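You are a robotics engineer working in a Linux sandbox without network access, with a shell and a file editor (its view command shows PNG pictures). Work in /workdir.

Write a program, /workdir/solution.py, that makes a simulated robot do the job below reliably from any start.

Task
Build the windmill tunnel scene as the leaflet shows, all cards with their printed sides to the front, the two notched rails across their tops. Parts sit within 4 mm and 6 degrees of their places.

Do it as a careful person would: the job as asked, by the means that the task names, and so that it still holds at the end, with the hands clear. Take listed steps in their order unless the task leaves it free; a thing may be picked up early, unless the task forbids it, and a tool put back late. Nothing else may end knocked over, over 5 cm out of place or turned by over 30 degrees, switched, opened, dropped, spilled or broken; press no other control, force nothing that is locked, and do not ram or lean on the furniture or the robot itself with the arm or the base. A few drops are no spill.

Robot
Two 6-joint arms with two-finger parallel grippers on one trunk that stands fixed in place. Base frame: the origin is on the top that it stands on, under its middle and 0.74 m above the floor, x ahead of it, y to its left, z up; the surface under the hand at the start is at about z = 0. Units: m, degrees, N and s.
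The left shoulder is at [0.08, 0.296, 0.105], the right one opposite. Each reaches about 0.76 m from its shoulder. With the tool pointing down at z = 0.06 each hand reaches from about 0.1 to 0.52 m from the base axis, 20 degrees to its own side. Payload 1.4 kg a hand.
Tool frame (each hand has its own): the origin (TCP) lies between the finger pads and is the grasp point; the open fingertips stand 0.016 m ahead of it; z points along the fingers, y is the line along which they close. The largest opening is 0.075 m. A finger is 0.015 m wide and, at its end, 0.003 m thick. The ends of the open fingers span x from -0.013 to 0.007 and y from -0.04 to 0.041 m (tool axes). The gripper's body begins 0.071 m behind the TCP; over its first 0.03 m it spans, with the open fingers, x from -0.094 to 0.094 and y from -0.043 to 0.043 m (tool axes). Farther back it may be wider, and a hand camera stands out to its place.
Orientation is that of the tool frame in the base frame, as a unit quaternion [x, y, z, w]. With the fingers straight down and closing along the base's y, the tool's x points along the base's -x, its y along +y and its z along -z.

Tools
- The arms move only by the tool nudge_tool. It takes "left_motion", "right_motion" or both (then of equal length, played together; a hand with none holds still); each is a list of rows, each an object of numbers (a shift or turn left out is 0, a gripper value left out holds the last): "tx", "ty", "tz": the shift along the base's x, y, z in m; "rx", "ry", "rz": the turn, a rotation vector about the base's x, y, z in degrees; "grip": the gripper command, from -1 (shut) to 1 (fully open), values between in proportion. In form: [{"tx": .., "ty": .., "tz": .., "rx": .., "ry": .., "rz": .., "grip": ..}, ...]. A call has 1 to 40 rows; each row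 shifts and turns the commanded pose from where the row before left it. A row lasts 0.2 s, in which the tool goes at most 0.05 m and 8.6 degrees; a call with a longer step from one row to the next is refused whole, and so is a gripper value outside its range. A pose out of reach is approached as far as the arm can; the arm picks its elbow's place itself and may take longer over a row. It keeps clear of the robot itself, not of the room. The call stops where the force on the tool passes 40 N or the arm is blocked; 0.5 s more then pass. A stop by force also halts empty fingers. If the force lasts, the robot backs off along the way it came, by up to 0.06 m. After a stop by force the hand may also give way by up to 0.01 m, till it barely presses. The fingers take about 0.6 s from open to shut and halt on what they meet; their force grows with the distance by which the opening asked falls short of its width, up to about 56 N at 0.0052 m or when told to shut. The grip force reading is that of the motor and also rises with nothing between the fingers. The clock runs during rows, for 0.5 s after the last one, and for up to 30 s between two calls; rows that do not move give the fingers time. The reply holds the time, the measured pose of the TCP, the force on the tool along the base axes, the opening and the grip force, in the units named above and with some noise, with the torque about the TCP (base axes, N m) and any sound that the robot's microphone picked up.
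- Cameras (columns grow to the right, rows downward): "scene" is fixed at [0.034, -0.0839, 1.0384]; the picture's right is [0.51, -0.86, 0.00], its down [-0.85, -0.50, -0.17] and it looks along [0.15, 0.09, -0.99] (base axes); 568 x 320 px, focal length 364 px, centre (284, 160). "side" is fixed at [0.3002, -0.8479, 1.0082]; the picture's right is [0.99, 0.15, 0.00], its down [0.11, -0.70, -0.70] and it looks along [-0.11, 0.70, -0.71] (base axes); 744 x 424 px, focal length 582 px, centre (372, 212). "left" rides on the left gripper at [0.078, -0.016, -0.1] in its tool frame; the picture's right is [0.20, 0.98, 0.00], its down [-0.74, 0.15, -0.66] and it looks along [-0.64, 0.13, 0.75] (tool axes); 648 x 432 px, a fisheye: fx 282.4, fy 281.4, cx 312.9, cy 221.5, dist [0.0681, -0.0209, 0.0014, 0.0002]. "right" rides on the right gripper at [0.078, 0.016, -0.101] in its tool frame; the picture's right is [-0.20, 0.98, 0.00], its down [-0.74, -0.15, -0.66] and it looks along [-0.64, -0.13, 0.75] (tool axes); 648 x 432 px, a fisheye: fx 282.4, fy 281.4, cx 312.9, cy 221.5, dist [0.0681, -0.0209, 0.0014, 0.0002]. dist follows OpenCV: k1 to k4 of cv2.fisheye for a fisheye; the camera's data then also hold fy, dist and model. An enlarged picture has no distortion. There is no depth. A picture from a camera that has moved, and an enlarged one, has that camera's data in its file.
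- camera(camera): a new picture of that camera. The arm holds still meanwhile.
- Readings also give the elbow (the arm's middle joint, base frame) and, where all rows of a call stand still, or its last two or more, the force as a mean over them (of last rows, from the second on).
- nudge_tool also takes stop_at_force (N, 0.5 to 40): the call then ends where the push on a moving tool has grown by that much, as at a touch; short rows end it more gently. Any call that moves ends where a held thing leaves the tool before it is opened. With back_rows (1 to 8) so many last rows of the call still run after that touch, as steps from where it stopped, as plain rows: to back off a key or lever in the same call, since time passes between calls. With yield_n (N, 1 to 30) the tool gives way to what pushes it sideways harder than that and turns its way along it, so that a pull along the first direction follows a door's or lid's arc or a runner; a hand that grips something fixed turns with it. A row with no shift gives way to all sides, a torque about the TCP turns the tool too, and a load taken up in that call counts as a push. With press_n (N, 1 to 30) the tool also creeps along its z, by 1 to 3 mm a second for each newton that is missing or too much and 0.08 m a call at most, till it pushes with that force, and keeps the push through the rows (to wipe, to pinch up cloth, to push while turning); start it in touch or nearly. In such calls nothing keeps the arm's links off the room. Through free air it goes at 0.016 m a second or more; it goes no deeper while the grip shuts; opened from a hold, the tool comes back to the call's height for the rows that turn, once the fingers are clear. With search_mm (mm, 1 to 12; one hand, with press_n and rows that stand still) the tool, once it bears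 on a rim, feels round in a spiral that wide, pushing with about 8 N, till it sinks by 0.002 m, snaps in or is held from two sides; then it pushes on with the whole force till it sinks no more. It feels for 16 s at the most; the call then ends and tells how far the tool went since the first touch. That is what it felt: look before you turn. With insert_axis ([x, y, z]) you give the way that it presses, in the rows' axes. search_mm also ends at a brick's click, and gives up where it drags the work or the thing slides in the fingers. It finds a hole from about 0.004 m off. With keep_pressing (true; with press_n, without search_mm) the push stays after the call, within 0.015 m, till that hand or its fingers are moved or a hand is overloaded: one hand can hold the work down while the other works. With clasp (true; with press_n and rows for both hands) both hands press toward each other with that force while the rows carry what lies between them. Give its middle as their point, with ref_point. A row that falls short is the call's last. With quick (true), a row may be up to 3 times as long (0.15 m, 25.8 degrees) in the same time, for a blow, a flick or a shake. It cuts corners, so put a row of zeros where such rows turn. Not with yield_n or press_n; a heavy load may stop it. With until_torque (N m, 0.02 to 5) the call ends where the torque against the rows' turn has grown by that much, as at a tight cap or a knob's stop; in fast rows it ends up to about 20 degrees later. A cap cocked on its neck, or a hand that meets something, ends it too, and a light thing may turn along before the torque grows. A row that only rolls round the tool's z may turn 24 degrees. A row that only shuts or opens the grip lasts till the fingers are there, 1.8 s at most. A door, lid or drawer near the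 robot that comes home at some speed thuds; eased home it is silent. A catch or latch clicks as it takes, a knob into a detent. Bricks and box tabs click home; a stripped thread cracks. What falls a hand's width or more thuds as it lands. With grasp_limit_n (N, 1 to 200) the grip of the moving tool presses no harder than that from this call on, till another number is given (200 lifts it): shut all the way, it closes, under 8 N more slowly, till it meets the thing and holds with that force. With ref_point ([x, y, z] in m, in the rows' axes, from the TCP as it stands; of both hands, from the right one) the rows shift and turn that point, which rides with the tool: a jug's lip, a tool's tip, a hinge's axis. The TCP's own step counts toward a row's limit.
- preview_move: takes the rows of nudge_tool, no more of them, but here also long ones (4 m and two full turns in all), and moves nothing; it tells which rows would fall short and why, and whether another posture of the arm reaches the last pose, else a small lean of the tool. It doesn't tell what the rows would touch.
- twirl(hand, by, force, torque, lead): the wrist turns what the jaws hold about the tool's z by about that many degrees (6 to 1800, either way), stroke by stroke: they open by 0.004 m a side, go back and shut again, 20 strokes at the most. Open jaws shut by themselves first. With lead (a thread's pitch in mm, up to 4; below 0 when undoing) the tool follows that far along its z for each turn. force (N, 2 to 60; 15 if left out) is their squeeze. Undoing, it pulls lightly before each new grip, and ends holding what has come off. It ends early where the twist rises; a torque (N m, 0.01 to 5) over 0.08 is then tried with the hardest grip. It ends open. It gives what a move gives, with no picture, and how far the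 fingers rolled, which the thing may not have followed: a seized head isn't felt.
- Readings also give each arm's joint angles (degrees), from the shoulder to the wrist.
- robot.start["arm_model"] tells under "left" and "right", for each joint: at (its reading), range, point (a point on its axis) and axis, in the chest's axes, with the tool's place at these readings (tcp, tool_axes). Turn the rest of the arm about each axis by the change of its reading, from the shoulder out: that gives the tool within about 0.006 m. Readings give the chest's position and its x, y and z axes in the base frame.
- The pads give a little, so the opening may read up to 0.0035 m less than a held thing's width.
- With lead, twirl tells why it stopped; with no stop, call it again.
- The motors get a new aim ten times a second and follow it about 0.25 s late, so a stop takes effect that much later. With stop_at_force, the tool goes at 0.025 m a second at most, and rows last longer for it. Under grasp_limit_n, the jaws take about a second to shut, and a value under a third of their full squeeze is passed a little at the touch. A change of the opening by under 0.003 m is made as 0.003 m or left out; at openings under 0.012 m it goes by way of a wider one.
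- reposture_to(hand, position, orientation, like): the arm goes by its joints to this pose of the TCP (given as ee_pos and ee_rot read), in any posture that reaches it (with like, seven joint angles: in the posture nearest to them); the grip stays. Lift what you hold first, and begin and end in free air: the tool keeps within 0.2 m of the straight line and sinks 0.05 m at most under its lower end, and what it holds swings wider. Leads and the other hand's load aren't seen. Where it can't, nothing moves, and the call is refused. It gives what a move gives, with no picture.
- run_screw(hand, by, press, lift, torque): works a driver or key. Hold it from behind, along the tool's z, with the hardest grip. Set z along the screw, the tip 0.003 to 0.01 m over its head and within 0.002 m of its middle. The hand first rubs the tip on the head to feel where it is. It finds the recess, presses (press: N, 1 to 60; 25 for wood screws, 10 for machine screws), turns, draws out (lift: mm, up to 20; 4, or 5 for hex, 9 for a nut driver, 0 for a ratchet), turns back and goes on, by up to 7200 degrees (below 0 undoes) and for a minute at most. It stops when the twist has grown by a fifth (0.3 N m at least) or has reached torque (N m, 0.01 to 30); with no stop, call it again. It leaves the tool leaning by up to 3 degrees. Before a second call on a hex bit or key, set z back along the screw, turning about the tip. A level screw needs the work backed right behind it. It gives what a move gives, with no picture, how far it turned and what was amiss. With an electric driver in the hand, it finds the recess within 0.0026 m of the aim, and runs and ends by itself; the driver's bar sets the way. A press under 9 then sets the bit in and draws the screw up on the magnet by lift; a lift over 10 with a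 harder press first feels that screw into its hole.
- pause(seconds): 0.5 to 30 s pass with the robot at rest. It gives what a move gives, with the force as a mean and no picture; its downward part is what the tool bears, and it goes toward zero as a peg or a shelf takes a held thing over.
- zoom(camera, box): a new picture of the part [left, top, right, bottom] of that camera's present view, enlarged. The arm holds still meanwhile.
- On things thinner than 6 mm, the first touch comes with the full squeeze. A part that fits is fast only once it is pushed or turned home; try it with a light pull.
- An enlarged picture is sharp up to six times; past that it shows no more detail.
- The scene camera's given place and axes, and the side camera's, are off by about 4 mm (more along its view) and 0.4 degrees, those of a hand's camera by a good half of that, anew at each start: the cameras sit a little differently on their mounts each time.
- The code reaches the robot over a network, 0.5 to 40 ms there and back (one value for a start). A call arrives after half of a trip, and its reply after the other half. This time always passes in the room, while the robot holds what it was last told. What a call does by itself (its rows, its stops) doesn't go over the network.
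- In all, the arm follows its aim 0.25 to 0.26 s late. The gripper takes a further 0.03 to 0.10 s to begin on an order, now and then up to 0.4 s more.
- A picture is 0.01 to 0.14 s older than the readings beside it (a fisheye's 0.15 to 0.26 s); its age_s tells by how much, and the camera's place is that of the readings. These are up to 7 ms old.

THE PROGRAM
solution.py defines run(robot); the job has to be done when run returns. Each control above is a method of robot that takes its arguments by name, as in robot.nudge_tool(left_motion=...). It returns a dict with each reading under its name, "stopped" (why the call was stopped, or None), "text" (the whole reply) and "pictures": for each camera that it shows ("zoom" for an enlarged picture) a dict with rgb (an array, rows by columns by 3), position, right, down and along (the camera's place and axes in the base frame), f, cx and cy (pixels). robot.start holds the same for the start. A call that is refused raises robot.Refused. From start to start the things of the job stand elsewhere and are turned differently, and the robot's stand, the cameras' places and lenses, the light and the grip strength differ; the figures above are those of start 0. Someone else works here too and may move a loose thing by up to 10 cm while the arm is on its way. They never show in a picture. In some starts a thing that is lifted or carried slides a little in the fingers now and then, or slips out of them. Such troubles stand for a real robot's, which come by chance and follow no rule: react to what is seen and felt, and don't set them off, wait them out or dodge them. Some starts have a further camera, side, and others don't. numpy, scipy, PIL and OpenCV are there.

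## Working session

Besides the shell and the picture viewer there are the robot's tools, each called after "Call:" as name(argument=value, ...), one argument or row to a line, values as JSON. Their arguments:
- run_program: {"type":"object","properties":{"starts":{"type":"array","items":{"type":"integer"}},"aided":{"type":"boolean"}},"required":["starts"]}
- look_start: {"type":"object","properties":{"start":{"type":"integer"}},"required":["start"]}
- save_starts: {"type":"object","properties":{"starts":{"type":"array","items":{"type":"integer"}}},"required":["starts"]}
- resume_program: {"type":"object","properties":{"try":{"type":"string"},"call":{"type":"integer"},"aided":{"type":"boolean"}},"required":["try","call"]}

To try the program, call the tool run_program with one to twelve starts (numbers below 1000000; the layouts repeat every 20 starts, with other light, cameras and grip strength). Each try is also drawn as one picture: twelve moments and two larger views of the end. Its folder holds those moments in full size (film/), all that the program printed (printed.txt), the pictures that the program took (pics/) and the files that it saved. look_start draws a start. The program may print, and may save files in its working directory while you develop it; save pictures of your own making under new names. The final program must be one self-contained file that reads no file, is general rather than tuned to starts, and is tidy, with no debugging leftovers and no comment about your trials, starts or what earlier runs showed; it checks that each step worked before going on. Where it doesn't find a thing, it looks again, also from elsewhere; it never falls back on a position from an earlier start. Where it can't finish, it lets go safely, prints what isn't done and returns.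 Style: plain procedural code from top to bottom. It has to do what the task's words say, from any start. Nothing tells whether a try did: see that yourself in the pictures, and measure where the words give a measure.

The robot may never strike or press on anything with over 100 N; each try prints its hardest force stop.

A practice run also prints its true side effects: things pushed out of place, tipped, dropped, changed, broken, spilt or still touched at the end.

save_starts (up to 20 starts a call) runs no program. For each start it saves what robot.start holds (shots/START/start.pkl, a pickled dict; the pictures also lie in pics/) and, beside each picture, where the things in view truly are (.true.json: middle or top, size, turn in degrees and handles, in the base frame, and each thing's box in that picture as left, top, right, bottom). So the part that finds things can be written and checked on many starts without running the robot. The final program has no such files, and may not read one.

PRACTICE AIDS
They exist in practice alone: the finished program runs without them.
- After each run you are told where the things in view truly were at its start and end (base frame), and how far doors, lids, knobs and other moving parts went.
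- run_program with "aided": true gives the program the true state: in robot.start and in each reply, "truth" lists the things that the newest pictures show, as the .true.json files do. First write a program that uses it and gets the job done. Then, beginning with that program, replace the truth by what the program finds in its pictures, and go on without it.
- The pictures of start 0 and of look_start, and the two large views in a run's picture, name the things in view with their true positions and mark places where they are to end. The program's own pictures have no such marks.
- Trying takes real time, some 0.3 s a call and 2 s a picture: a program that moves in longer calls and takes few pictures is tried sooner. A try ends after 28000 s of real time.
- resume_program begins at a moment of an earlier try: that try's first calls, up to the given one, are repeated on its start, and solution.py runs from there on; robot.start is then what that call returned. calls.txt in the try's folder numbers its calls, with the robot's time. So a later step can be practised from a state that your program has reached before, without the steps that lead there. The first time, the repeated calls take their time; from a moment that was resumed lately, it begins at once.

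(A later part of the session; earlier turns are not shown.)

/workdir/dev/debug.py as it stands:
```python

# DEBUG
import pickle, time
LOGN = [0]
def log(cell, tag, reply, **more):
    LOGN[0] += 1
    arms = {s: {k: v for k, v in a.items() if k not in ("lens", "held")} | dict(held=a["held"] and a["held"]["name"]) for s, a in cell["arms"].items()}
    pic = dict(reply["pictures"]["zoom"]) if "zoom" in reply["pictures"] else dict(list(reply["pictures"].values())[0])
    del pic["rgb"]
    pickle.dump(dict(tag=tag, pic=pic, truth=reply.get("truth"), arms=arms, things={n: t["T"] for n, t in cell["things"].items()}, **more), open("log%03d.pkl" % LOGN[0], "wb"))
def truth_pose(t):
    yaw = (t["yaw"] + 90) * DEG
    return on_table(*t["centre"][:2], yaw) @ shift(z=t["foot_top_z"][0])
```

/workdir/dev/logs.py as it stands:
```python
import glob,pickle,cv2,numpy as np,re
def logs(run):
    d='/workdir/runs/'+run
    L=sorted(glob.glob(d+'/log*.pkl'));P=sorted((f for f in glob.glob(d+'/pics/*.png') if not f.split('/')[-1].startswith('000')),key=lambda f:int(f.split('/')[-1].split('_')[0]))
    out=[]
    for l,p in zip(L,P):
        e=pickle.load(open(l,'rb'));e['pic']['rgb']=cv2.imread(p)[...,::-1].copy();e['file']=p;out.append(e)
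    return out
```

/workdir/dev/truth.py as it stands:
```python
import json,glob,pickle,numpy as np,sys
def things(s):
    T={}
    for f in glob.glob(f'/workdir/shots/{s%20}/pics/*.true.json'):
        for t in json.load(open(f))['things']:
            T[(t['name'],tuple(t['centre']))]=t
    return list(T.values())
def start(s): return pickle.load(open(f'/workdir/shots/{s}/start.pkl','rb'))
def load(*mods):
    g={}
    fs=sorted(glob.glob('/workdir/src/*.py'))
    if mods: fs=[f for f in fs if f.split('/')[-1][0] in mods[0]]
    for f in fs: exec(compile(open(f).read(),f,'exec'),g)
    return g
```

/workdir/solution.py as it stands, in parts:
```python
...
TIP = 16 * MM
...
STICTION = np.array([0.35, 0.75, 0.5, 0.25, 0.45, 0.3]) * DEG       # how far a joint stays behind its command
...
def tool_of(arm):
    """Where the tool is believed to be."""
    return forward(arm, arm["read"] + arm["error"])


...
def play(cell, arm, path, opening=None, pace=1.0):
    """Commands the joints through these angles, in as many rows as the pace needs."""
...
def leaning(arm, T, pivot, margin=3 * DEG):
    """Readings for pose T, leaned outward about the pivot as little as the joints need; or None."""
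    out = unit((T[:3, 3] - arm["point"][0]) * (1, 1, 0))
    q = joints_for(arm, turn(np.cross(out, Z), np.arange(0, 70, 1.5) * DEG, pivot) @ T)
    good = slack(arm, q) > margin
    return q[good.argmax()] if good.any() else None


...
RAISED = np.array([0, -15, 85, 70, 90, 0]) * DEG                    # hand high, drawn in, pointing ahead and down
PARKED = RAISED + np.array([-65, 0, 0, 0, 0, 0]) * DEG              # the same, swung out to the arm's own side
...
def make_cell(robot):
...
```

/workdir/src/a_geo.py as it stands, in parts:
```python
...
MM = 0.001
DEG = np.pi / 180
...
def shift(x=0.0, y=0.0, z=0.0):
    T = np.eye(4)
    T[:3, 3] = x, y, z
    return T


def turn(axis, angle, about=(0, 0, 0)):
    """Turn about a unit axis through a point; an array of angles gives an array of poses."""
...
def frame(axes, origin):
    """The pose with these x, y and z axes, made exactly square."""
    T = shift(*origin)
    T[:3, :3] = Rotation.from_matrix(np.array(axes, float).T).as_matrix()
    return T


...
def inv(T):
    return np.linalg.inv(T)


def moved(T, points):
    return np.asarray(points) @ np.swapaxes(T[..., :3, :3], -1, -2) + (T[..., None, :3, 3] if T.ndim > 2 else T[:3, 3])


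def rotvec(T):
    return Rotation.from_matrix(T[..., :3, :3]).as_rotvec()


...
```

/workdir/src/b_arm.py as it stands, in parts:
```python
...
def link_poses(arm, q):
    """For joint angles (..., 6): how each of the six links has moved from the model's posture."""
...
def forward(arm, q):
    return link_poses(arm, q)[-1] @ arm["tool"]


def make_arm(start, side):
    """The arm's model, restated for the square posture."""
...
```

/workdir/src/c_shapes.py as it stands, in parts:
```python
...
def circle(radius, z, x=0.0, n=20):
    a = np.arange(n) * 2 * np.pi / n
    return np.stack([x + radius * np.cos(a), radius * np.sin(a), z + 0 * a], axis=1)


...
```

```bash
cd /workdir/dev; cat > t4.py <<'E'
from truth import *
from logs import logs
g=load('abcd');globals().update(g)
np.set_printoptions(precision=2,suppress=True,linewidth=200)
for run in('008_start0','008_start17'):
  L=logs(run)
  for side in('left','right'):
    A=[];b=[]
    for e in L:
        if e['tag']!='hand' or e['side']!=side:continue
        arm=e['arms'][side];T=forward(arm,arm['read']);p=e['pic']
        C=frame([p['right'],p['down'],p['along']],p['position'])
        A.append(np.c_[T[:3,:3],np.eye(3)]);b.append(C[:3,3]-T[:3,3])
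        print(arm['read']/DEG,(inv(T)@C)[:3,3]*1000,rotvec(inv(arm['eye'])@inv(T)@C)/DEG)
    A=np.vstack(A);b=np.concatenate(b);x=np.linalg.lstsq(A,b,rcond=None)[0]
    print(run,side,x*1000,'res',np.std(A@x-b)*1000,arm['eye'][:3,3]*1000)
for s in range(8):
    st=start(s)
    for side in('left','right'):
        a=make_arm(st,side);p=st['pictures'][side];e=inv(forward(a,a['command']))@frame([p['right'],p['down'],p['along']],p['position'])
        print(s,side,e[:3,3]*1000,rotvec(e)/DEG,p['f'],p['fy'],p['cx'],p['cy'])
E
python3 t4.py
```

```text
[ 51.89  19.13  83.33  81.9   93.4  -41.9 ] [ 78.8  -15.73 -99.6 ] [-0.07  0.03  0.02]
[ 52.02  19.18  83.41  81.42  93.69 -41.9 ] [ 79.21 -15.59 -99.69] [-0.08  0.04 -0.  ]
[ 23.91  18.7   80.6   69.7   81.6  -37.2 ] [ 78.61 -15.83 -99.97] [-0.07 -0.01 -0.  ]
[ 23.5   18.91  80.29  69.78  81.3  -37.1 ] [ 78.84 -15.68 -99.88] [-0.07  0.   -0.07]
[ 22.6    5.72  94.49  70.38  71.9  -62.4 ] [ 79.09 -15.79 -99.91] [-0.05 -0.04 -0.  ]
[34.54  7.29 92.77 70.58 93.48 20.91] [ 78.06 -15.46 -99.63] [-0.04 -0.05  0.02]
[ 33.38   2.22 102.    65.79  79.01 -46.9 ] [ 79.01 -15.74 -99.74] [-0.05  0.05 -0.01]
[ 41.89   8.1   85.31  81.21  82.7  -51.4 ] [ 79.33 -15.82 -99.83] [-0.09  0.01  0.02]
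[13.39  3.2  92.8  84.2  72.   89.9 ] [  77.35  -16.65 -100.26] [ 0.02 -0.01 -0.04]
008_start0 left [  78.32  -16.33 -100.29    0.54    0.68   -0.54] res 0.13418942734347783 [ 77.77 -15.46 -99.65]
[ 56.3   25.7   65.61  66.82  83.2  -16.4 ] [  77.86   15.68 -101.18] [ 0.05 -0.   -0.02]
[ 56.43  25.73  65.63  66.82  83.09 -16.4 ] [  77.87   15.4  -101.26] [0.03 0.02 0.01]
[ 41.18  28.44  68.83  66.01  59.21 -59.2 ] [  77.96   15.47 -101.35] [ 0.05  0.05 -0.04]
[ 41.01  28.52  68.69  65.88  59.1  -59.3 ] [  78.39   15.71 -101.25] [ 0.01 -0.01  0.09]
[ 61.9   34.89  59.    84.01 110.5   84.3 ] [  76.85   16.32 -100.66] [-0.01 -0.01  0.05]
[ 40.53  34.98  56.98  68.99  67.89 -47.  ] [  77.78   15.56 -101.08] [ 0.07  0.03 -0.03]
[ 55.42  40.34  51.54  83.61  85.19 -44.9 ] [  78.65   15.52 -101.35] [ 0.03 -0.03  0.05]
[ 43.2   32.83  63.28  61.77  80.1  -22.9 ] [  77.92   15.51 -101.16] [ 0.08 -0.05  0.01]
[ 53.54  36.91  55.19  73.28  82.59 -27.1 ] [  77.92   15.47 -100.85] [ 0.07 -0.03  0.04]
008_start0 right [  78.11   16.39 -100.22    0.87   -0.37    0.91] res 0.1411562661217916 [  77.4    16.13 -101.32]
[ 23.99  18.16  73.81  81.44  69.9  -72.09] [  79.51  -15.87 -100.07] [0.02 0.06 0.01]
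[ 24.17  18.2   74.24  81.65  69.62 -72.09] [ 79.43 -15.79 -99.91] [-0.02  0.03  0.05]
[ 19.68   5.59 100.04  66.74  68.51 109.89] [  76.93  -16.85 -100.13] [ 0.05  0.02 -0.04]
[ 19.29   5.87 100.1   67.02  68.2  110.  ] [ 77.08 -16.67 -99.87] [ 0.04 -0.02  0.02]
[ 25.18  26.81  64.63  84.82  77.81 -71.5 ] [  79.38  -16.01 -100.05] [-0.03  0.08  0.01]
[ 47.29  25.7   79.81  82.51 101.2  -55.1 ] [ 78.88 -16.08 -99.54] [ 0.03  0.08 -0.03]
[ -0.68  25.81  78.44  67.43  46.2  102.19] [  76.97  -16.54 -100.74] [ 0.01 -0.03  0.04]
[ 2.26 30.41 68.99 77.79 58.31 94.7 ] [  76.62  -16.72 -100.15] [ 0.06  0.04 -0.02]
[ 23.3   12.42  90.42  73.2   80.8  112.9 ] [ 77.11 -16.7  -99.86] [ 0.03 -0.02 -0.04]
008_start17 left [  78.21  -16.24 -100.82    0.43    0.87   -1.17] res 0.12331845705453157 [ 77.68 -15.33 -99.56]
[ 63.77  44.01  45.78  68.77 120.01  52.3 ] [  76.9    15.88 -100.79] [-0.04 -0.01 -0.07]
[ 64.21  44.1   45.49  69.28 120.3   52.2 ] [  76.96   16.08 -100.67] [ 0.01 -0.06 -0.01]
[ 48.99  39.08  51.98  74.19  74.4  -45.8 ] [  78.06   15.68 -101.39] [ 0.08 -0.08 -0.01]
[ 48.77  39.87  50.91  75.03  74.67 -45.49] [  77.99   15.45 -101.43] [ 0.02 -0.04 -0.03]
[ 46.57  31.95  64.25  72.98  73.87 -55.2 ] [  78.34   15.43 -101.53] [ 0.06 -0.06 -0.04]
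[ 46.44  24.42  73.5   65.19  71.59 -46.4 ] [  78.07   15.38 -101.36] [ 0.02 -0.04 -0.06]
[ 54.67  15.13  92.05  41.03 107.41  25.6 ] [  76.92   15.81 -100.84] [ 0.01 -0.04  0.01]
[ 50.81  47.92  39.51  78.4  106.79  48.6 ] [  77.1    16.18 -101.13] [ 0.03 -0.04 -0.01]
[ 42.81  25.94  63.92  65.59  73.7  -31.2 ] [  77.66   15.39 -101.21] [ 0.04  0.   -0.08]
008_start17 right [ 78.42  16.24 -99.97   0.8   -0.13   1.5 ] res 0.07766546461909461 [  77.38   16.09 -101.42]
0 left [ 77.77 -15.46 -99.65] [-34.33 -27.97  74.68] 282.4 281.4 312.9 221.5
0 right [  77.4    16.13 -101.32] [-29.52 -36.27  96.8 ] 282.4 281.4 312.9 221.5
1 left [ 77.52 -16.54 -99.58] [-34.32 -27.96  74.7 ] 282.4 281.4 312.9 221.5
1 right [  78.4    15.5  -101.43] [-29.48 -36.27  96.8 ] 282.4 281.4 312.9 221.5
2 left [ 78.16 -15.27 -99.48] [-34.32 -27.99  74.72] 282.4 281.4 312.9 221.5
2 right [  77.54   16.84 -100.93] [-29.52 -36.3   96.83] 282.4 281.4 312.9 221.5
3 left [ 77.83 -16.62 -99.92] [-34.23 -27.96  74.64] 282.4 281.4 312.9 221.5
3 right [  78.2    15.59 -101.24] [-29.39 -36.28  96.77] 282.4 281.4 312.9 221.5
4 left [ 78.88 -15.99 -99.76] [-34.2  -27.97  74.68] 282.4 281.4 312.9 221.5
4 right [  78.33   16.9  -101.17] [-29.36 -36.28  96.78] 282.4 281.4 312.9 221.5
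5 left [ 78.76 -16.08 -99.91] [-34.31 -27.98  74.7 ] 282.4 281.4 312.9 221.5
5 right [  78.37   16.91 -101.29] [-29.48 -36.27  96.83] 282.4 281.4 312.9 221.5
6 left [ 77.22 -16.31 -99.91] [-34.4  -27.84  74.79] 282.4 281.4 312.9 221.5
6 right [  77.87   15.34 -100.99] [-29.5  -36.14  96.92] 282.4 281.4 312.9 221.5
7 left [ 77.83 -17.04 -99.76] [-34.45 -27.97  74.66] 282.4 281.4 312.9 221.5
7 right [  78.69   15.54 -101.15] [-29.62 -36.21  96.8 ] 282.4 281.4 312.9 221.5
```

```bash
cd /workdir/dev; cat > t5.py <<'E'
from truth import *
from scipy.optimize import least_squares
g=load('abcd');globals().update(g)
np.set_printoptions(precision=2,suppress=True,linewidth=200)
def expo(d):
    D=shift(*d[:3]);D[:3,:3]=Rotation.from_rotvec(d[3:]).as_matrix();return D
def torque(arm,q):
    L=link_poses(arm,q);P=arm['point']
    ms=[(1,0.9,(P[1]+P[2])/2),(2,0.9,(P[2]+P[3])/2),(3,0.35,P[4]),(4,0.35,P[5]),(5,0.6,(P[5]*.6+arm['tool'][:3,3]*.4))]
    t=np.zeros(6)
    for j in range(6):
        a=L[j][:3,:3]@arm['axis'][j];o=moved(L[j],P[j])
        for k,m,c in ms:
            if k>=j: t[j]+=np.cross(moved(L[k],c)-o,-9.8*m*Z)@a
    return t
for run,Bc in(('008_start0',(.353,.106,.024)),('008_start17',None)):
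  R=pickle.load(open('/tmp/R_%s.pkl'%run,'rb'))
  if Bc is None: Bc=[t['centre'] for t in things(17) if t['name']=='slotted base'][0]
  for sag in (0,1):
    def res(x,show=False):
        out=[]
        W=turn(Z,x[2]*DEG,Bc)@shift(x[0]*MM,x[1]*MM)
        for side,arm,C,m in R:
            p=x[3:21] if side=='left' else x[21:39]
            q=arm['read'];T=forward(arm,q+p[:6]*DEG+sag*p[12:18]*DEG*torque(arm,q))
            Cm=T@arm['eye']@expo(np.r_[p[6:9]*MM,p[9:12]*DEG])
            D=W@C@inv(Cm)
            r=np.r_[(moved(D,Bc)-Bc)/MM,rotvec(D)/DEG]
            if show: print(side,r,(moved(D,T[:3,3])-T[:3,3])/MM,torque(arm,q))
            out.append(r/np.r_[.7,.7,.7,.2,.2,.2])
        pri=np.r_[.5,.5,.3,np.tile(np.r_[[2]*6,[2]*3,[.3]*3,[.3]*6],2)]
        return np.r_[np.concatenate(out),x/pri]
    x=least_squares(res,np.zeros(39)).x
    print(run,sag,'base',x[:3],'\nL',x[3:21],'\nR',x[21:],'cost',(res(x)**2).sum())
    if sag:res(x,True)
E
python3 t5.py
```

```text
008_start0 0 base [ 1.09 -0.07 -0.22] 
L [-0.01 -0.33  0.98 -1.06 -0.3  -0.33  0.35  2.18 -0.6   0.22 -0.11 -0.12  0.    0.   -0.   -0.    0.   -0.  ] 
R [ 0.93  0.92 -1.25  0.1   2.28 -1.99  0.15 -1.06 -4.31  0.23 -0.1  -0.18  0.    0.    0.    0.    0.    0.  ] cost 136.5682957679425
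008_start0 1 base [ 0.81 -0.08 -0.12] 
L [-0.   -1.14  0.45 -1.05 -0.32 -0.21  0.38  1.97 -0.08  0.22 -0.08 -0.1   0.    0.12  0.12  0.41  0.14  0.  ] 
R [ 0.95  0.27 -1.53  0.06  2.27 -2.06  0.05 -1.08 -4.27  0.23 -0.09 -0.16 -0.    0.07  0.08  0.03 -0.04 -0.  ] cost 124.17537025463855
left [-0.33 -0.54 -1.22  0.01 -0.37 -0.02] [-0.97 -0.52 -1.69] [ 0.    6.53  4.28 -0.04 -0.09 -0.  ]
left [-0.58 -0.26 -0.84 -0.03 -0.3  -0.01] [-1.1  -0.2  -1.21] [ 0.    6.54  4.29 -0.03 -0.09  0.  ]
left [ 1.36  1.07  0.45 -0.24  0.18  0.15] [1.57 1.62 0.11] [ 0.    6.82  4.62  0.31 -0.    0.  ]
left [ 0.55  0.51  0.32 -0.11  0.16 -0.01] [0.85 0.7  0.1 ] [ 0.    6.84  4.62  0.31 -0.   -0.  ]
left [ 0.34  0.76  0.48 -0.    0.14  0.19] [0.42 0.75 0.49] [0.   5.31 4.62 0.31 0.03 0.  ]
left [-0.7   0.18  0.05  0.19  0.2  -0.18] [-0.26 -0.05  0.27] [ 0.    5.44  4.57  0.26  0.01 -0.  ]
left [-0.75 -0.78 -0.65  0.26  0.07 -0.17] [-0.55 -1.08 -0.45] [ 0.    4.89  4.62  0.3   0.   -0.  ]
left [-1.03 -0.28  0.7   0.03 -0.27 -0.02] [-1.71 -0.34  0.41] [ 0.    5.42  4.45  0.2  -0.03 -0.  ]
left [-0.03 -0.12  0.59  0.21 -0.27  0.18] [-0.9  -0.84  0.54] [0.   4.8  4.42 0.13 0.22 0.  ]
right [-0.84  1.09  0.1  -0.03 -0.15  0.25] [-1.02  0.91 -0.03] [ 0.    7.73  4.76  0.53  0.02 -0.  ]
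right [-1.47  0.7  -0.73 -0.12 -0.07  0.25] [-1.47  0.73 -0.72] [ 0.    7.73  4.75  0.53  0.02 -0.  ]
right [ 0.53  0.08  0.89  0.13 -0.2  -0.08] [ 0.05 -0.18  0.76] [ 0.    8.02  4.76  0.46  0.12 -0.  ]
right [-0.36 -0.27  0.04  0.05 -0.03 -0.05] [-0.48 -0.37 -0.01] [ 0.    8.03  4.76  0.46  0.12 -0.  ]
right [-0.3  -0.49  0.08 -0.13 -0.26  0.04] [-0.7  -0.33 -0.19] [ 0.    8.36  4.44  0.17 -0.04 -0.  ]
right [ 1.34 -1.02  0.92 -0.01 -0.   -0.12] [ 1.19 -1.1   0.93] [ 0.    8.66  4.73  0.5   0.07 -0.  ]
right [ 0.77 -0.64  0.27 -0.09 -0.28 -0.27] [ 0.04 -0.34  0.2 ] [ 0.    8.84  4.4   0.17 -0.04 -0.  ]
right [ 0.37 -0.54 -1.15  0.02  0.86 -0.07] [ 1.73 -0.63 -1.82] [ 0.    8.54  4.83  0.54  0.03 -0.  ]
right [-0.44  0.73 -0.32  0.   -0.25 -0.01] [-0.88  0.73 -0.43] [0.   8.73 4.62 0.38 0.   0.  ]
008_start17 0 base [ 0.62  0.38 -0.11] 
L [ 1.19  0.11  0.17 -0.38  2.64 -0.98  0.22  1.91 -0.26  0.11 -0.02 -0.   -0.   -0.    0.    0.    0.    0.  ] 
R [ 1.08 -0.11  0.31 -0.38  2.64  4.09  0.92 -3.83 -1.36  0.21 -0.31 -0.22  0.    0.    0.    0.    0.    0.  ] cost 171.52586575020575
008_start17 1 base [ 0.24  0.18 -0.15] 
L [ 1.21 -0.36  0.38 -0.42  2.62 -0.99  0.1   1.78 -0.11  0.11 -0.    0.02  0.    0.06 -0.03  0.24  0.07 -0.  ] 
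R [ 1.16 -1.37 -0.2  -0.61  2.74  4.2   0.79 -3.73 -1.07  0.26 -0.28 -0.19  0.    0.12  0.19  0.14 -0.05 -0.  ] cost 156.7132402942218
left [-0.01  0.78  0.42  0.17 -0.01  0.14] [-0.13  0.3   0.53] [0.   6.63 4.49 0.26 0.04 0.  ]
left [-0.37  1.05  1.61  0.02 -0.25  0.23] [-1.17  0.92  1.53] [ 0.    6.62  4.48  0.24  0.04 -0.  ]
left [ 0.21  0.52 -0.34  0.05 -0.3   0.11] [-0.47  0.28 -0.66] [ 0.    5.33  4.66  0.34  0.23 -0.  ]
left [-0.46 -0.67 -0.55  0.27 -0.5  -0.19] [-1.63 -1.1  -1.1 ] [0.   5.35 4.65 0.32 0.23 0.  ]
left [-0.15 -0.73  0.18 -0.03  0.16 -0.02] [ 0.25 -0.65  0.12] [ 0.    7.51  4.42  0.19 -0.01 -0.  ]
left [ 0.47 -1.   -1.64 -0.05 -0.05 -0.03] [ 0.38 -0.87 -1.7 ] [ 0.    7.19  4.22 -0.11 -0.16 -0.  ]
left [ 1.74  0.82  0.54 -0.28  0.15  0.24] [1.93 1.92 0.06] [0.   7.63 4.65 0.32 0.34 0.  ]
left [-0.44 -0.7   0.51 -0.24  0.39 -0.09] [ 0.61 -0.22 -0.19] [ 0.    7.99  4.52  0.2   0.29 -0.  ]
left [-1.16 -0.29 -1.    0.34 -0.05 -0.24] [-1.28 -0.84 -1.04] [ 0.    6.07  4.59  0.27  0.16 -0.  ]
right [-0.94  0.39 -0.43 -0.09 -0.07  0.26] [-1.27  0.22 -0.58] [ 0.    9.51  4.75  0.55 -0.12 -0.  ]
right [ 0.85 -1.24 -0.83 -0.07  0.03 -0.04] [ 0.94 -1.05 -0.84] [ 0.    9.51  4.74  0.54 -0.12  0.  ]
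right [ 1.43 -1.55  0.87 -0.07 -0.33 -0.34] [ 0.58 -1.09  0.6 ] [0.   8.94 4.62 0.4  0.03 0.  ]
right [-1.51  0.   -0.78 -0.06 -0.29  0.08] [-2.02  0.05 -1.01] [ 0.    9.    4.6   0.39  0.03 -0.  ]
right [ 1.31 -0.86 -0.55 -0.05  0.06 -0.48] [ 0.77 -0.25 -0.42] [ 0.    8.24  4.61  0.33  0.03 -0.  ]
right [-1.2   1.68 -0.15  0.05  0.05 -0.08] [-1.2   1.68 -0.15] [0.   7.59 4.75 0.45 0.05 0.  ]
right [ 0.19 -0.28  0.35 -0.26  0.06  0.05] [0.34 0.17 0.69] [ 0.    6.84  5.05  0.74 -0.06  0.  ]
right [-0.13  0.67  0.84  0.23 -0.14  0.43] [-0.2   0.1   0.68] [ 0.    9.63  4.54  0.39 -0.04  0.  ]
right [-0.27  1.06  0.57  0.12  0.09  0.03] [0.   0.71 0.48] [ 0.    7.79  4.79  0.6   0.05 -0.  ]
```

```bash
cd /workdir
cat > dev/ident.py <<'E'

def run(robot):
    cell = make_cell(robot)
    for arm in cell["arms"].values():
        T = tool_of(arm)
        up = [leaning(arm, shift(z=s) @ T, moved(T, TIP * Z) + s * Z) for s in (0.02, 0.04, 0.06)]
        play(cell, arm, up + [np.r_[up[-1][0], RAISED[1:]], PARKED])
    rng = np.random.default_rng(1); out = []
    for arm, q0 in ((cell["arms"]["left"], [30, 5, 85, 75, 80, -60]), (cell["arms"]["right"], [55, 28, 55, 65, 85, -45])):
        q0 = np.radians(q0)
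        play(cell, arm, [np.r_[q0[0], RAISED[1:]], q0])
        for k in range(90):
            n = [1, 1, 4][k // 30]
            amp = [1.6, 1.0, 1.6][k // 30]
            c = q0 + STICTION * amp * rng.uniform(-1.3, 1.3, 6)
            play(cell, arm, np.linspace(arm["command"], c, n + 1)[1:])
            out.append((arm["side"], n, c - q0, arm["read"] - q0, cell["reply"][arm["side"] + "_contact_force"]))
        for k in range(40):
            c = q0 + STICTION * np.sign(k // 20 - 0.5) * -1 * (1.0 + 0.1 * (k % 20)) * np.array([1, 1, -1, 1, 1, 1])
            play(cell, arm, [c])
            out.append((arm["side"], 0, c - q0, arm["read"] - q0, cell["reply"][arm["side"] + "_contact_force"]))
        play(cell, arm, [np.r_[q0[0], RAISED[1:]], PARKED])
    pickle.dump(out, open("ident.pkl", "wb"))
E
cat src/[a-e]_*.py dev/debug.py dev/ident.py > solution.py
```

```text
(no output)
```

Call:
run_program(
  starts=[0,5,8],
  aided=true,
)

```text
start 0: the program ran to its end; ended at 265 s after 266 calls; force stops 0; side effects: none; picture: runs/009_start0/film.png
truly, at the start (base frame, m): slotted base middle [0.353, 0.106, 0.012], turned -89.0 degrees; cream arch card middle [0.392, 0.311, 0.063], turned -67.0 degrees; pink tulip card middle [0.32, -0.136, 0.063], turned -56.0 degrees; yellow fence card middle [0.325, 0.284, 0.063], turned -67.0 degrees; green tree card middle [0.35, -0.116, 0.063], turned -56.0 degrees; red windmill card middle [0.291, -0.157, 0.063], turned -56.0 degrees; blue sky card middle [0.358, 0.298, 0.063], turned -67.0 degrees; white title card middle [0.26, -0.178, 0.023], turned -56.0 degrees; battery tea light middle [0.077, 0.074, 0.018], turned -74.0 degrees; notched top rail middle [0.161, 0.311, 0.012], turned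 22.0 degrees; notched top rail middle [0.222, 0.279, 0.012], turned 1.0 degrees; card rack middle [0.36, 0.298, 0.01], turned -67.0 degrees; spacing stick middle [0.31, -0.29, 0.007], turned 0.0 degrees; spacing stick middle [0.31, -0.345, 0.007], turned 0.0 degrees; letter t block middle [0.39, -0.417, 0.012], turned -90.0 degrees; letter d block middle [0.315, -0.417, 0.012], turned -90.0 degrees
truly, at the end (base frame, m): slotted base middle [0.353, 0.106, 0.012], turned -89.0 degrees; cream arch card middle [0.392, 0.311, 0.063], turned -67.0 degrees; pink tulip card middle [0.32, -0.136, 0.063], turned -56.0 degrees; yellow fence card middle [0.325, 0.284, 0.063], turned -67.0 degrees; green tree card middle [0.35, -0.116, 0.063], turned -56.0 degrees; red windmill card middle [0.291, -0.157, 0.063], turned -56.0 degrees; blue sky card middle [0.358, 0.298, 0.063], turned -67.0 degrees; white title card middle [0.26, -0.178, 0.023], turned -56.0 degrees; battery tea light middle [0.077, 0.074, 0.018], turned -74.0 degrees; notched top rail middle [0.161, 0.311, 0.012], turned 22.0 degrees; notched top rail middle [0.222, 0.279, 0.012], turned 1.0 degrees; thumb nut middle [0.177, -0.48, 0.006], turned 90.0 degrees; red clamp bar middle [0.188, -0.63, 0.005], turned -90.0 degrees; letter e block middle [0.24, -0.485, 0.012], turned -90.0 degrees; brad tin middle [0.255, 0.655, 0.008], turned -80.0 degrees; letter n block middle [0.24, -0.417, 0.012], turned -90.0 degrees

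start 5: the program ran to its end; ended at 257 s after 266 calls; force stops 0; side effects: none; picture: runs/009_start5/film.png
truly, at the start (base frame, m): slotted base middle [0.31, 0.044, 0.012], turned -80.0 degrees; cream arch card middle [0.42, 0.244, 0.063], turned -91.0 degrees; pink tulip card middle [0.335, -0.151, 0.063], turned -84.0 degrees; yellow fence card middle [0.344, 0.245, 0.063], turned -91.0 degrees; green tree card middle [0.371, -0.148, 0.063], turned -84.0 degrees; red windmill card middle [0.299, -0.155, 0.063], turned -84.0 degrees; blue sky card middle [0.38, 0.244, 0.063], turned -91.0 degrees; white title card middle [0.262, -0.158, 0.023], turned -84.0 degrees; battery tea light middle [0.102, -0.01, 0.018], turned -165.0 degrees; notched top rail middle [0.185, 0.259, 0.012], turned 7.0 degrees; notched top rail middle [0.236, 0.221, 0.012], turned -5.0 degrees; card rack middle [0.382, 0.244, 0.01], turned -91.0 degrees; spacing stick middle [0.31, -0.34, 0.007], turned 0.0 degrees; spacing stick middle [0.31, -0.395, 0.007], turned 0.0 degrees; card rack middle [0.316, -0.153, 0.01], turned -84.0 degrees; letter t block middle [0.39, -0.467, 0.012], turned -90.0 degrees
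truly, at the end (base frame, m): slotted base middle [0.31, 0.044, 0.012], turned -80.0 degrees; cream arch card middle [0.42, 0.244, 0.063], turned -91.0 degrees; pink tulip card middle [0.335, -0.151, 0.063], turned -84.0 degrees; yellow fence card middle [0.344, 0.245, 0.063], turned -91.0 degrees; green tree card middle [0.371, -0.148, 0.063], turned -84.0 degrees; red windmill card middle [0.299, -0.155, 0.063], turned -84.0 degrees; blue sky card middle [0.38, 0.244, 0.063], turned -91.0 degrees; white title card middle [0.262, -0.158, 0.023], turned -84.0 degrees; battery tea light middle [0.102, -0.01, 0.018], turned -165.0 degrees; notched top rail middle [0.185, 0.259, 0.012], turned 7.0 degrees; notched top rail middle [0.236, 0.221, 0.012], turned -5.0 degrees; thumb nut middle [0.177, -0.53, 0.006], turned 90.0 degrees; letter e block middle [0.24, -0.535, 0.012], turned -90.0 degrees; letter n block middle [0.24, -0.467, 0.012], turned -90.0 degrees; brad tin middle [0.255, 0.605, 0.008], turned -80.0 degrees; leaf block middle [0.315, -0.535, 0.012], turned -90.0 degrees

start 8: the program ran to its end; ended at 256 s after 266 calls; force stops 0; side effects: none; picture: runs/009_start8/film.png
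truly, at the start (base frame, m): slotted base middle [0.375, 0.133, 0.012], turned -82.0 degrees; cream arch card middle [0.434, 0.342, 0.063], turned -87.0 degrees; pink tulip card middle [0.361, -0.093, 0.063], turned -95.0 degrees; yellow fence card middle [0.362, 0.339, 0.063], turned -87.0 degrees; green tree card middle [0.397, -0.096, 0.063], turned -95.0 degrees; red windmill card middle [0.325, -0.09, 0.063], turned -95.0 degrees; blue sky card middle [0.398, 0.341, 0.063], turned -87.0 degrees; white title card middle [0.288, -0.087, 0.023], turned -95.0 degrees; battery tea light middle [0.164, 0.092, 0.018], turned 151.0 degrees; notched top rail middle [0.211, 0.276, 0.012], turned 7.0 degrees; notched top rail middle [0.294, 0.319, 0.012], turned 13.0 degrees; spacing stick middle [0.36, -0.295, 0.007], turned 0.0 degrees; spacing stick middle [0.36, -0.24, 0.007], turned 0.0 degrees; letter d block middle [0.365, -0.367, 0.012], turned -90.0 degrees; letter t block middle [0.44, -0.367, 0.012], turned -90.0 degrees; card rack middle [0.4, 0.341, 0.01], turned -87.0 degrees
truly, at the end (base frame, m): slotted base middle [0.375, 0.133, 0.012], turned -82.0 degrees; cream arch card middle [0.434, 0.342, 0.063], turned -87.0 degrees; pink tulip card middle [0.361, -0.093, 0.063], turned -95.0 degrees; yellow fence card middle [0.362, 0.339, 0.063], turned -87.0 degrees; green tree card middle [0.397, -0.096, 0.063], turned -95.0 degrees; red windmill card middle [0.325, -0.09, 0.063], turned -95.0 degrees; blue sky card middle [0.398, 0.341, 0.063], turned -87.0 degrees; white title card middle [0.288, -0.087, 0.023], turned -95.0 degrees; battery tea light middle [0.164, 0.092, 0.018], turned 151.0 degrees; notched top rail middle [0.211, 0.276, 0.012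], turned 7.0 degrees; notched top rail middle [0.294, 0.319, 0.012], turned 13.0 degrees; red clamp bar middle [0.238, -0.58, 0.005], turned -90.0 degrees; thumb nut middle [0.227, -0.43, 0.006], turned 90.0 degrees; letter e block middle [0.29, -0.435, 0.012], turned -90.0 degrees; brad tin middle [0.305, 0.705, 0.008], turned -80.0 degrees; type chase middle [0.375, -0.58, 0.013], turned -90.0 degrees
```

```bash
cd /workdir/dev; cat > t6.py <<'E'
import pickle,numpy as np,cv2
D=np.pi/180
rows=[]
for s in (0,5,8):
  o=pickle.load(open(f'../runs/009_start{s}/ident.pkl','rb'))
  for side in('left','right'):
    e=[x for x in o if x[0]==side];c=np.array([x[2] for x in e])/D;r=np.array([x[3] for x in e])/D;n=np.array([x[1] for x in e])
    dr=np.diff(r,axis=0);lag=(c-r)[1:];n=n[1:]
    row=[]
    for j in range(6):
        im=np.full((220,300,3),255,np.uint8)
        cv2.line(im,(150,0),(150,220),(200,200,200));cv2.line(im,(0,110),(300,110),(200,200,200))
        for v in(-1,-.5,.5,1):cv2.line(im,(0,int(110-v*80)),(300,int(110-v*80)),(230,230,230))
        for a,b,m in zip(dr[:,j],lag[:,j],n): cv2.circle(im,(int(150+a*120),int(110-b*80)),2,{0:(0,0,255),1:(0,0,0),4:(0,160,0)}[m],-1)
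        cv2.putText(im,f'{s} {side} j{j}',(3,12),0,.4,(0,0,0));cv2.rectangle(im,(0,0),(299,219),(0,0,0))
        row.append(im)
    rows.append(np.hstack(row))
    print(s,side,' '.join('%.2f/%.2f(%.2f)'%(lag[dr[:,j]>.1,j].mean(),lag[dr[:,j]<-.1,j].mean(),lag[dr[:,j]>.1,j].std()) for j in range(6)))
cv2.imwrite('m.png',np.vstack(rows))
E
python3 t6.py
```

```text
0 left 0.15/-0.13(0.19) 0.40/-0.49(0.17) 0.19/-0.19(0.21) 0.04/-0.10(0.20) 0.16/-0.19(0.14) 0.11/-0.15(0.16)
0 right 0.11/-0.13(0.12) 0.56/-0.65(0.42) -0.07/-0.07(0.62) -0.06/0.01(0.40) 0.27/-0.20(0.16) 0.20/-0.11(0.16)
5 left 0.20/-0.10(0.15) 0.44/-0.62(0.22) 0.21/-0.30(0.16) 0.07/-0.11(0.13) 0.20/-0.21(0.14) 0.10/-0.18(0.14)
5 right 0.13/-0.13(0.11) 0.55/-0.72(0.33) -0.08/-0.10(0.48) -0.03/-0.00(0.28) 0.26/-0.22(0.19) 0.24/-0.10(0.16)
8 left 0.14/-0.12(0.18) 0.41/-0.61(0.22) 0.32/-0.08(0.27) -0.08/-0.14(0.20) 0.07/-0.28(0.14) -0.01/-0.14(0.18)
8 right 0.15/-0.10(0.10) 0.64/-0.57(0.38) -0.33/-0.35(0.61) -0.01/0.20(0.26) 0.23/-0.16(0.17) 0.19/-0.07(0.15)
```

View /workdir/dev/m.png

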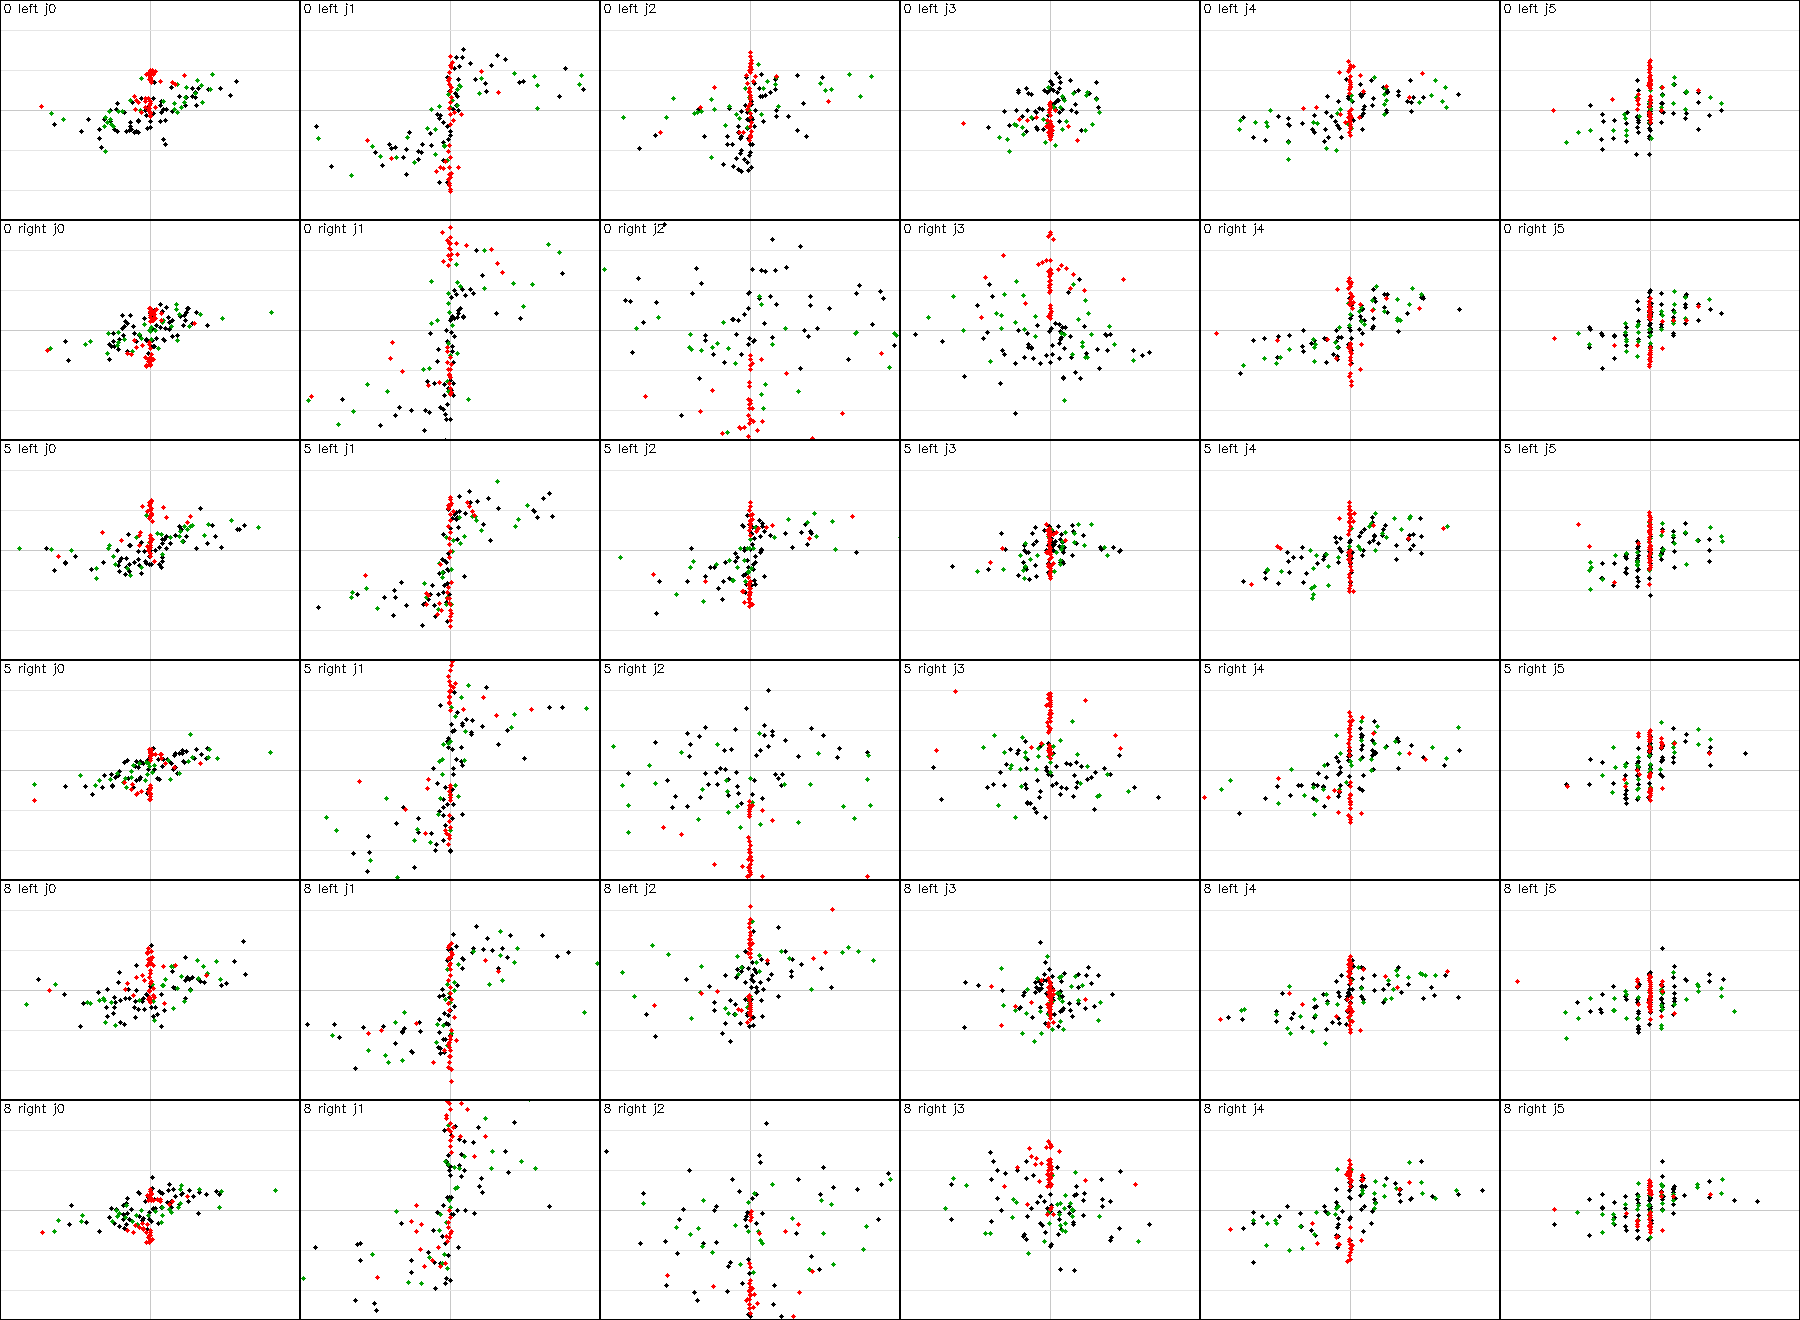

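```bash
cd /workdir/dev; cat > t7.py <<'E'
from truth import *
g=load('abcde');globals().update(g)
rows=[]
for s in (0,5):
  o=pickle.load(open(f'../runs/009_start{s}/ident.pkl','rb'))
  for side,q0 in(('left',[30, 5, 85, 75, 80, -60]),('right',[55, 28, 55, 65, 85, -45])):
    arm=make_arm(start(s),side);q0=np.radians(q0)
    e=[x for x in o if x[0]==side];c=np.array([x[2] for x in e]);r=np.array([x[3] for x in e])
    w=lambda d:(forward(arm,q0+d)[:,:3,3]-forward(arm,q0)[:3,3])*1000
    row=[]
    for C,R,sc in [(c[60:,j]/DEG,r[60:,j]/DEG,50) for j in range(5)]+[(w(c)[60:,j],w(r)[60:,j],8) for j in range(3)]:
        im=np.full((240,450,3),255,np.uint8);cv2.line(im,(0,120),(450,120),(200,200,200))
        for V,col in((C,(0,0,255)),(R,(0,0,0))): cv2.polylines(im,[np.int32(np.c_[np.arange(len(V))*6.3+3,120-V*sc])],False,col,1,cv2.LINE_AA)
        cv2.rectangle(im,(0,0),(449,239),(0,0,0));row.append(im)
    rows+= [np.hstack(row[:4]),np.hstack(row[4:])]
cv2.imwrite('m.png',np.vstack(rows[:4]))
E
python3 t7.py
```

```text
(no output)
```

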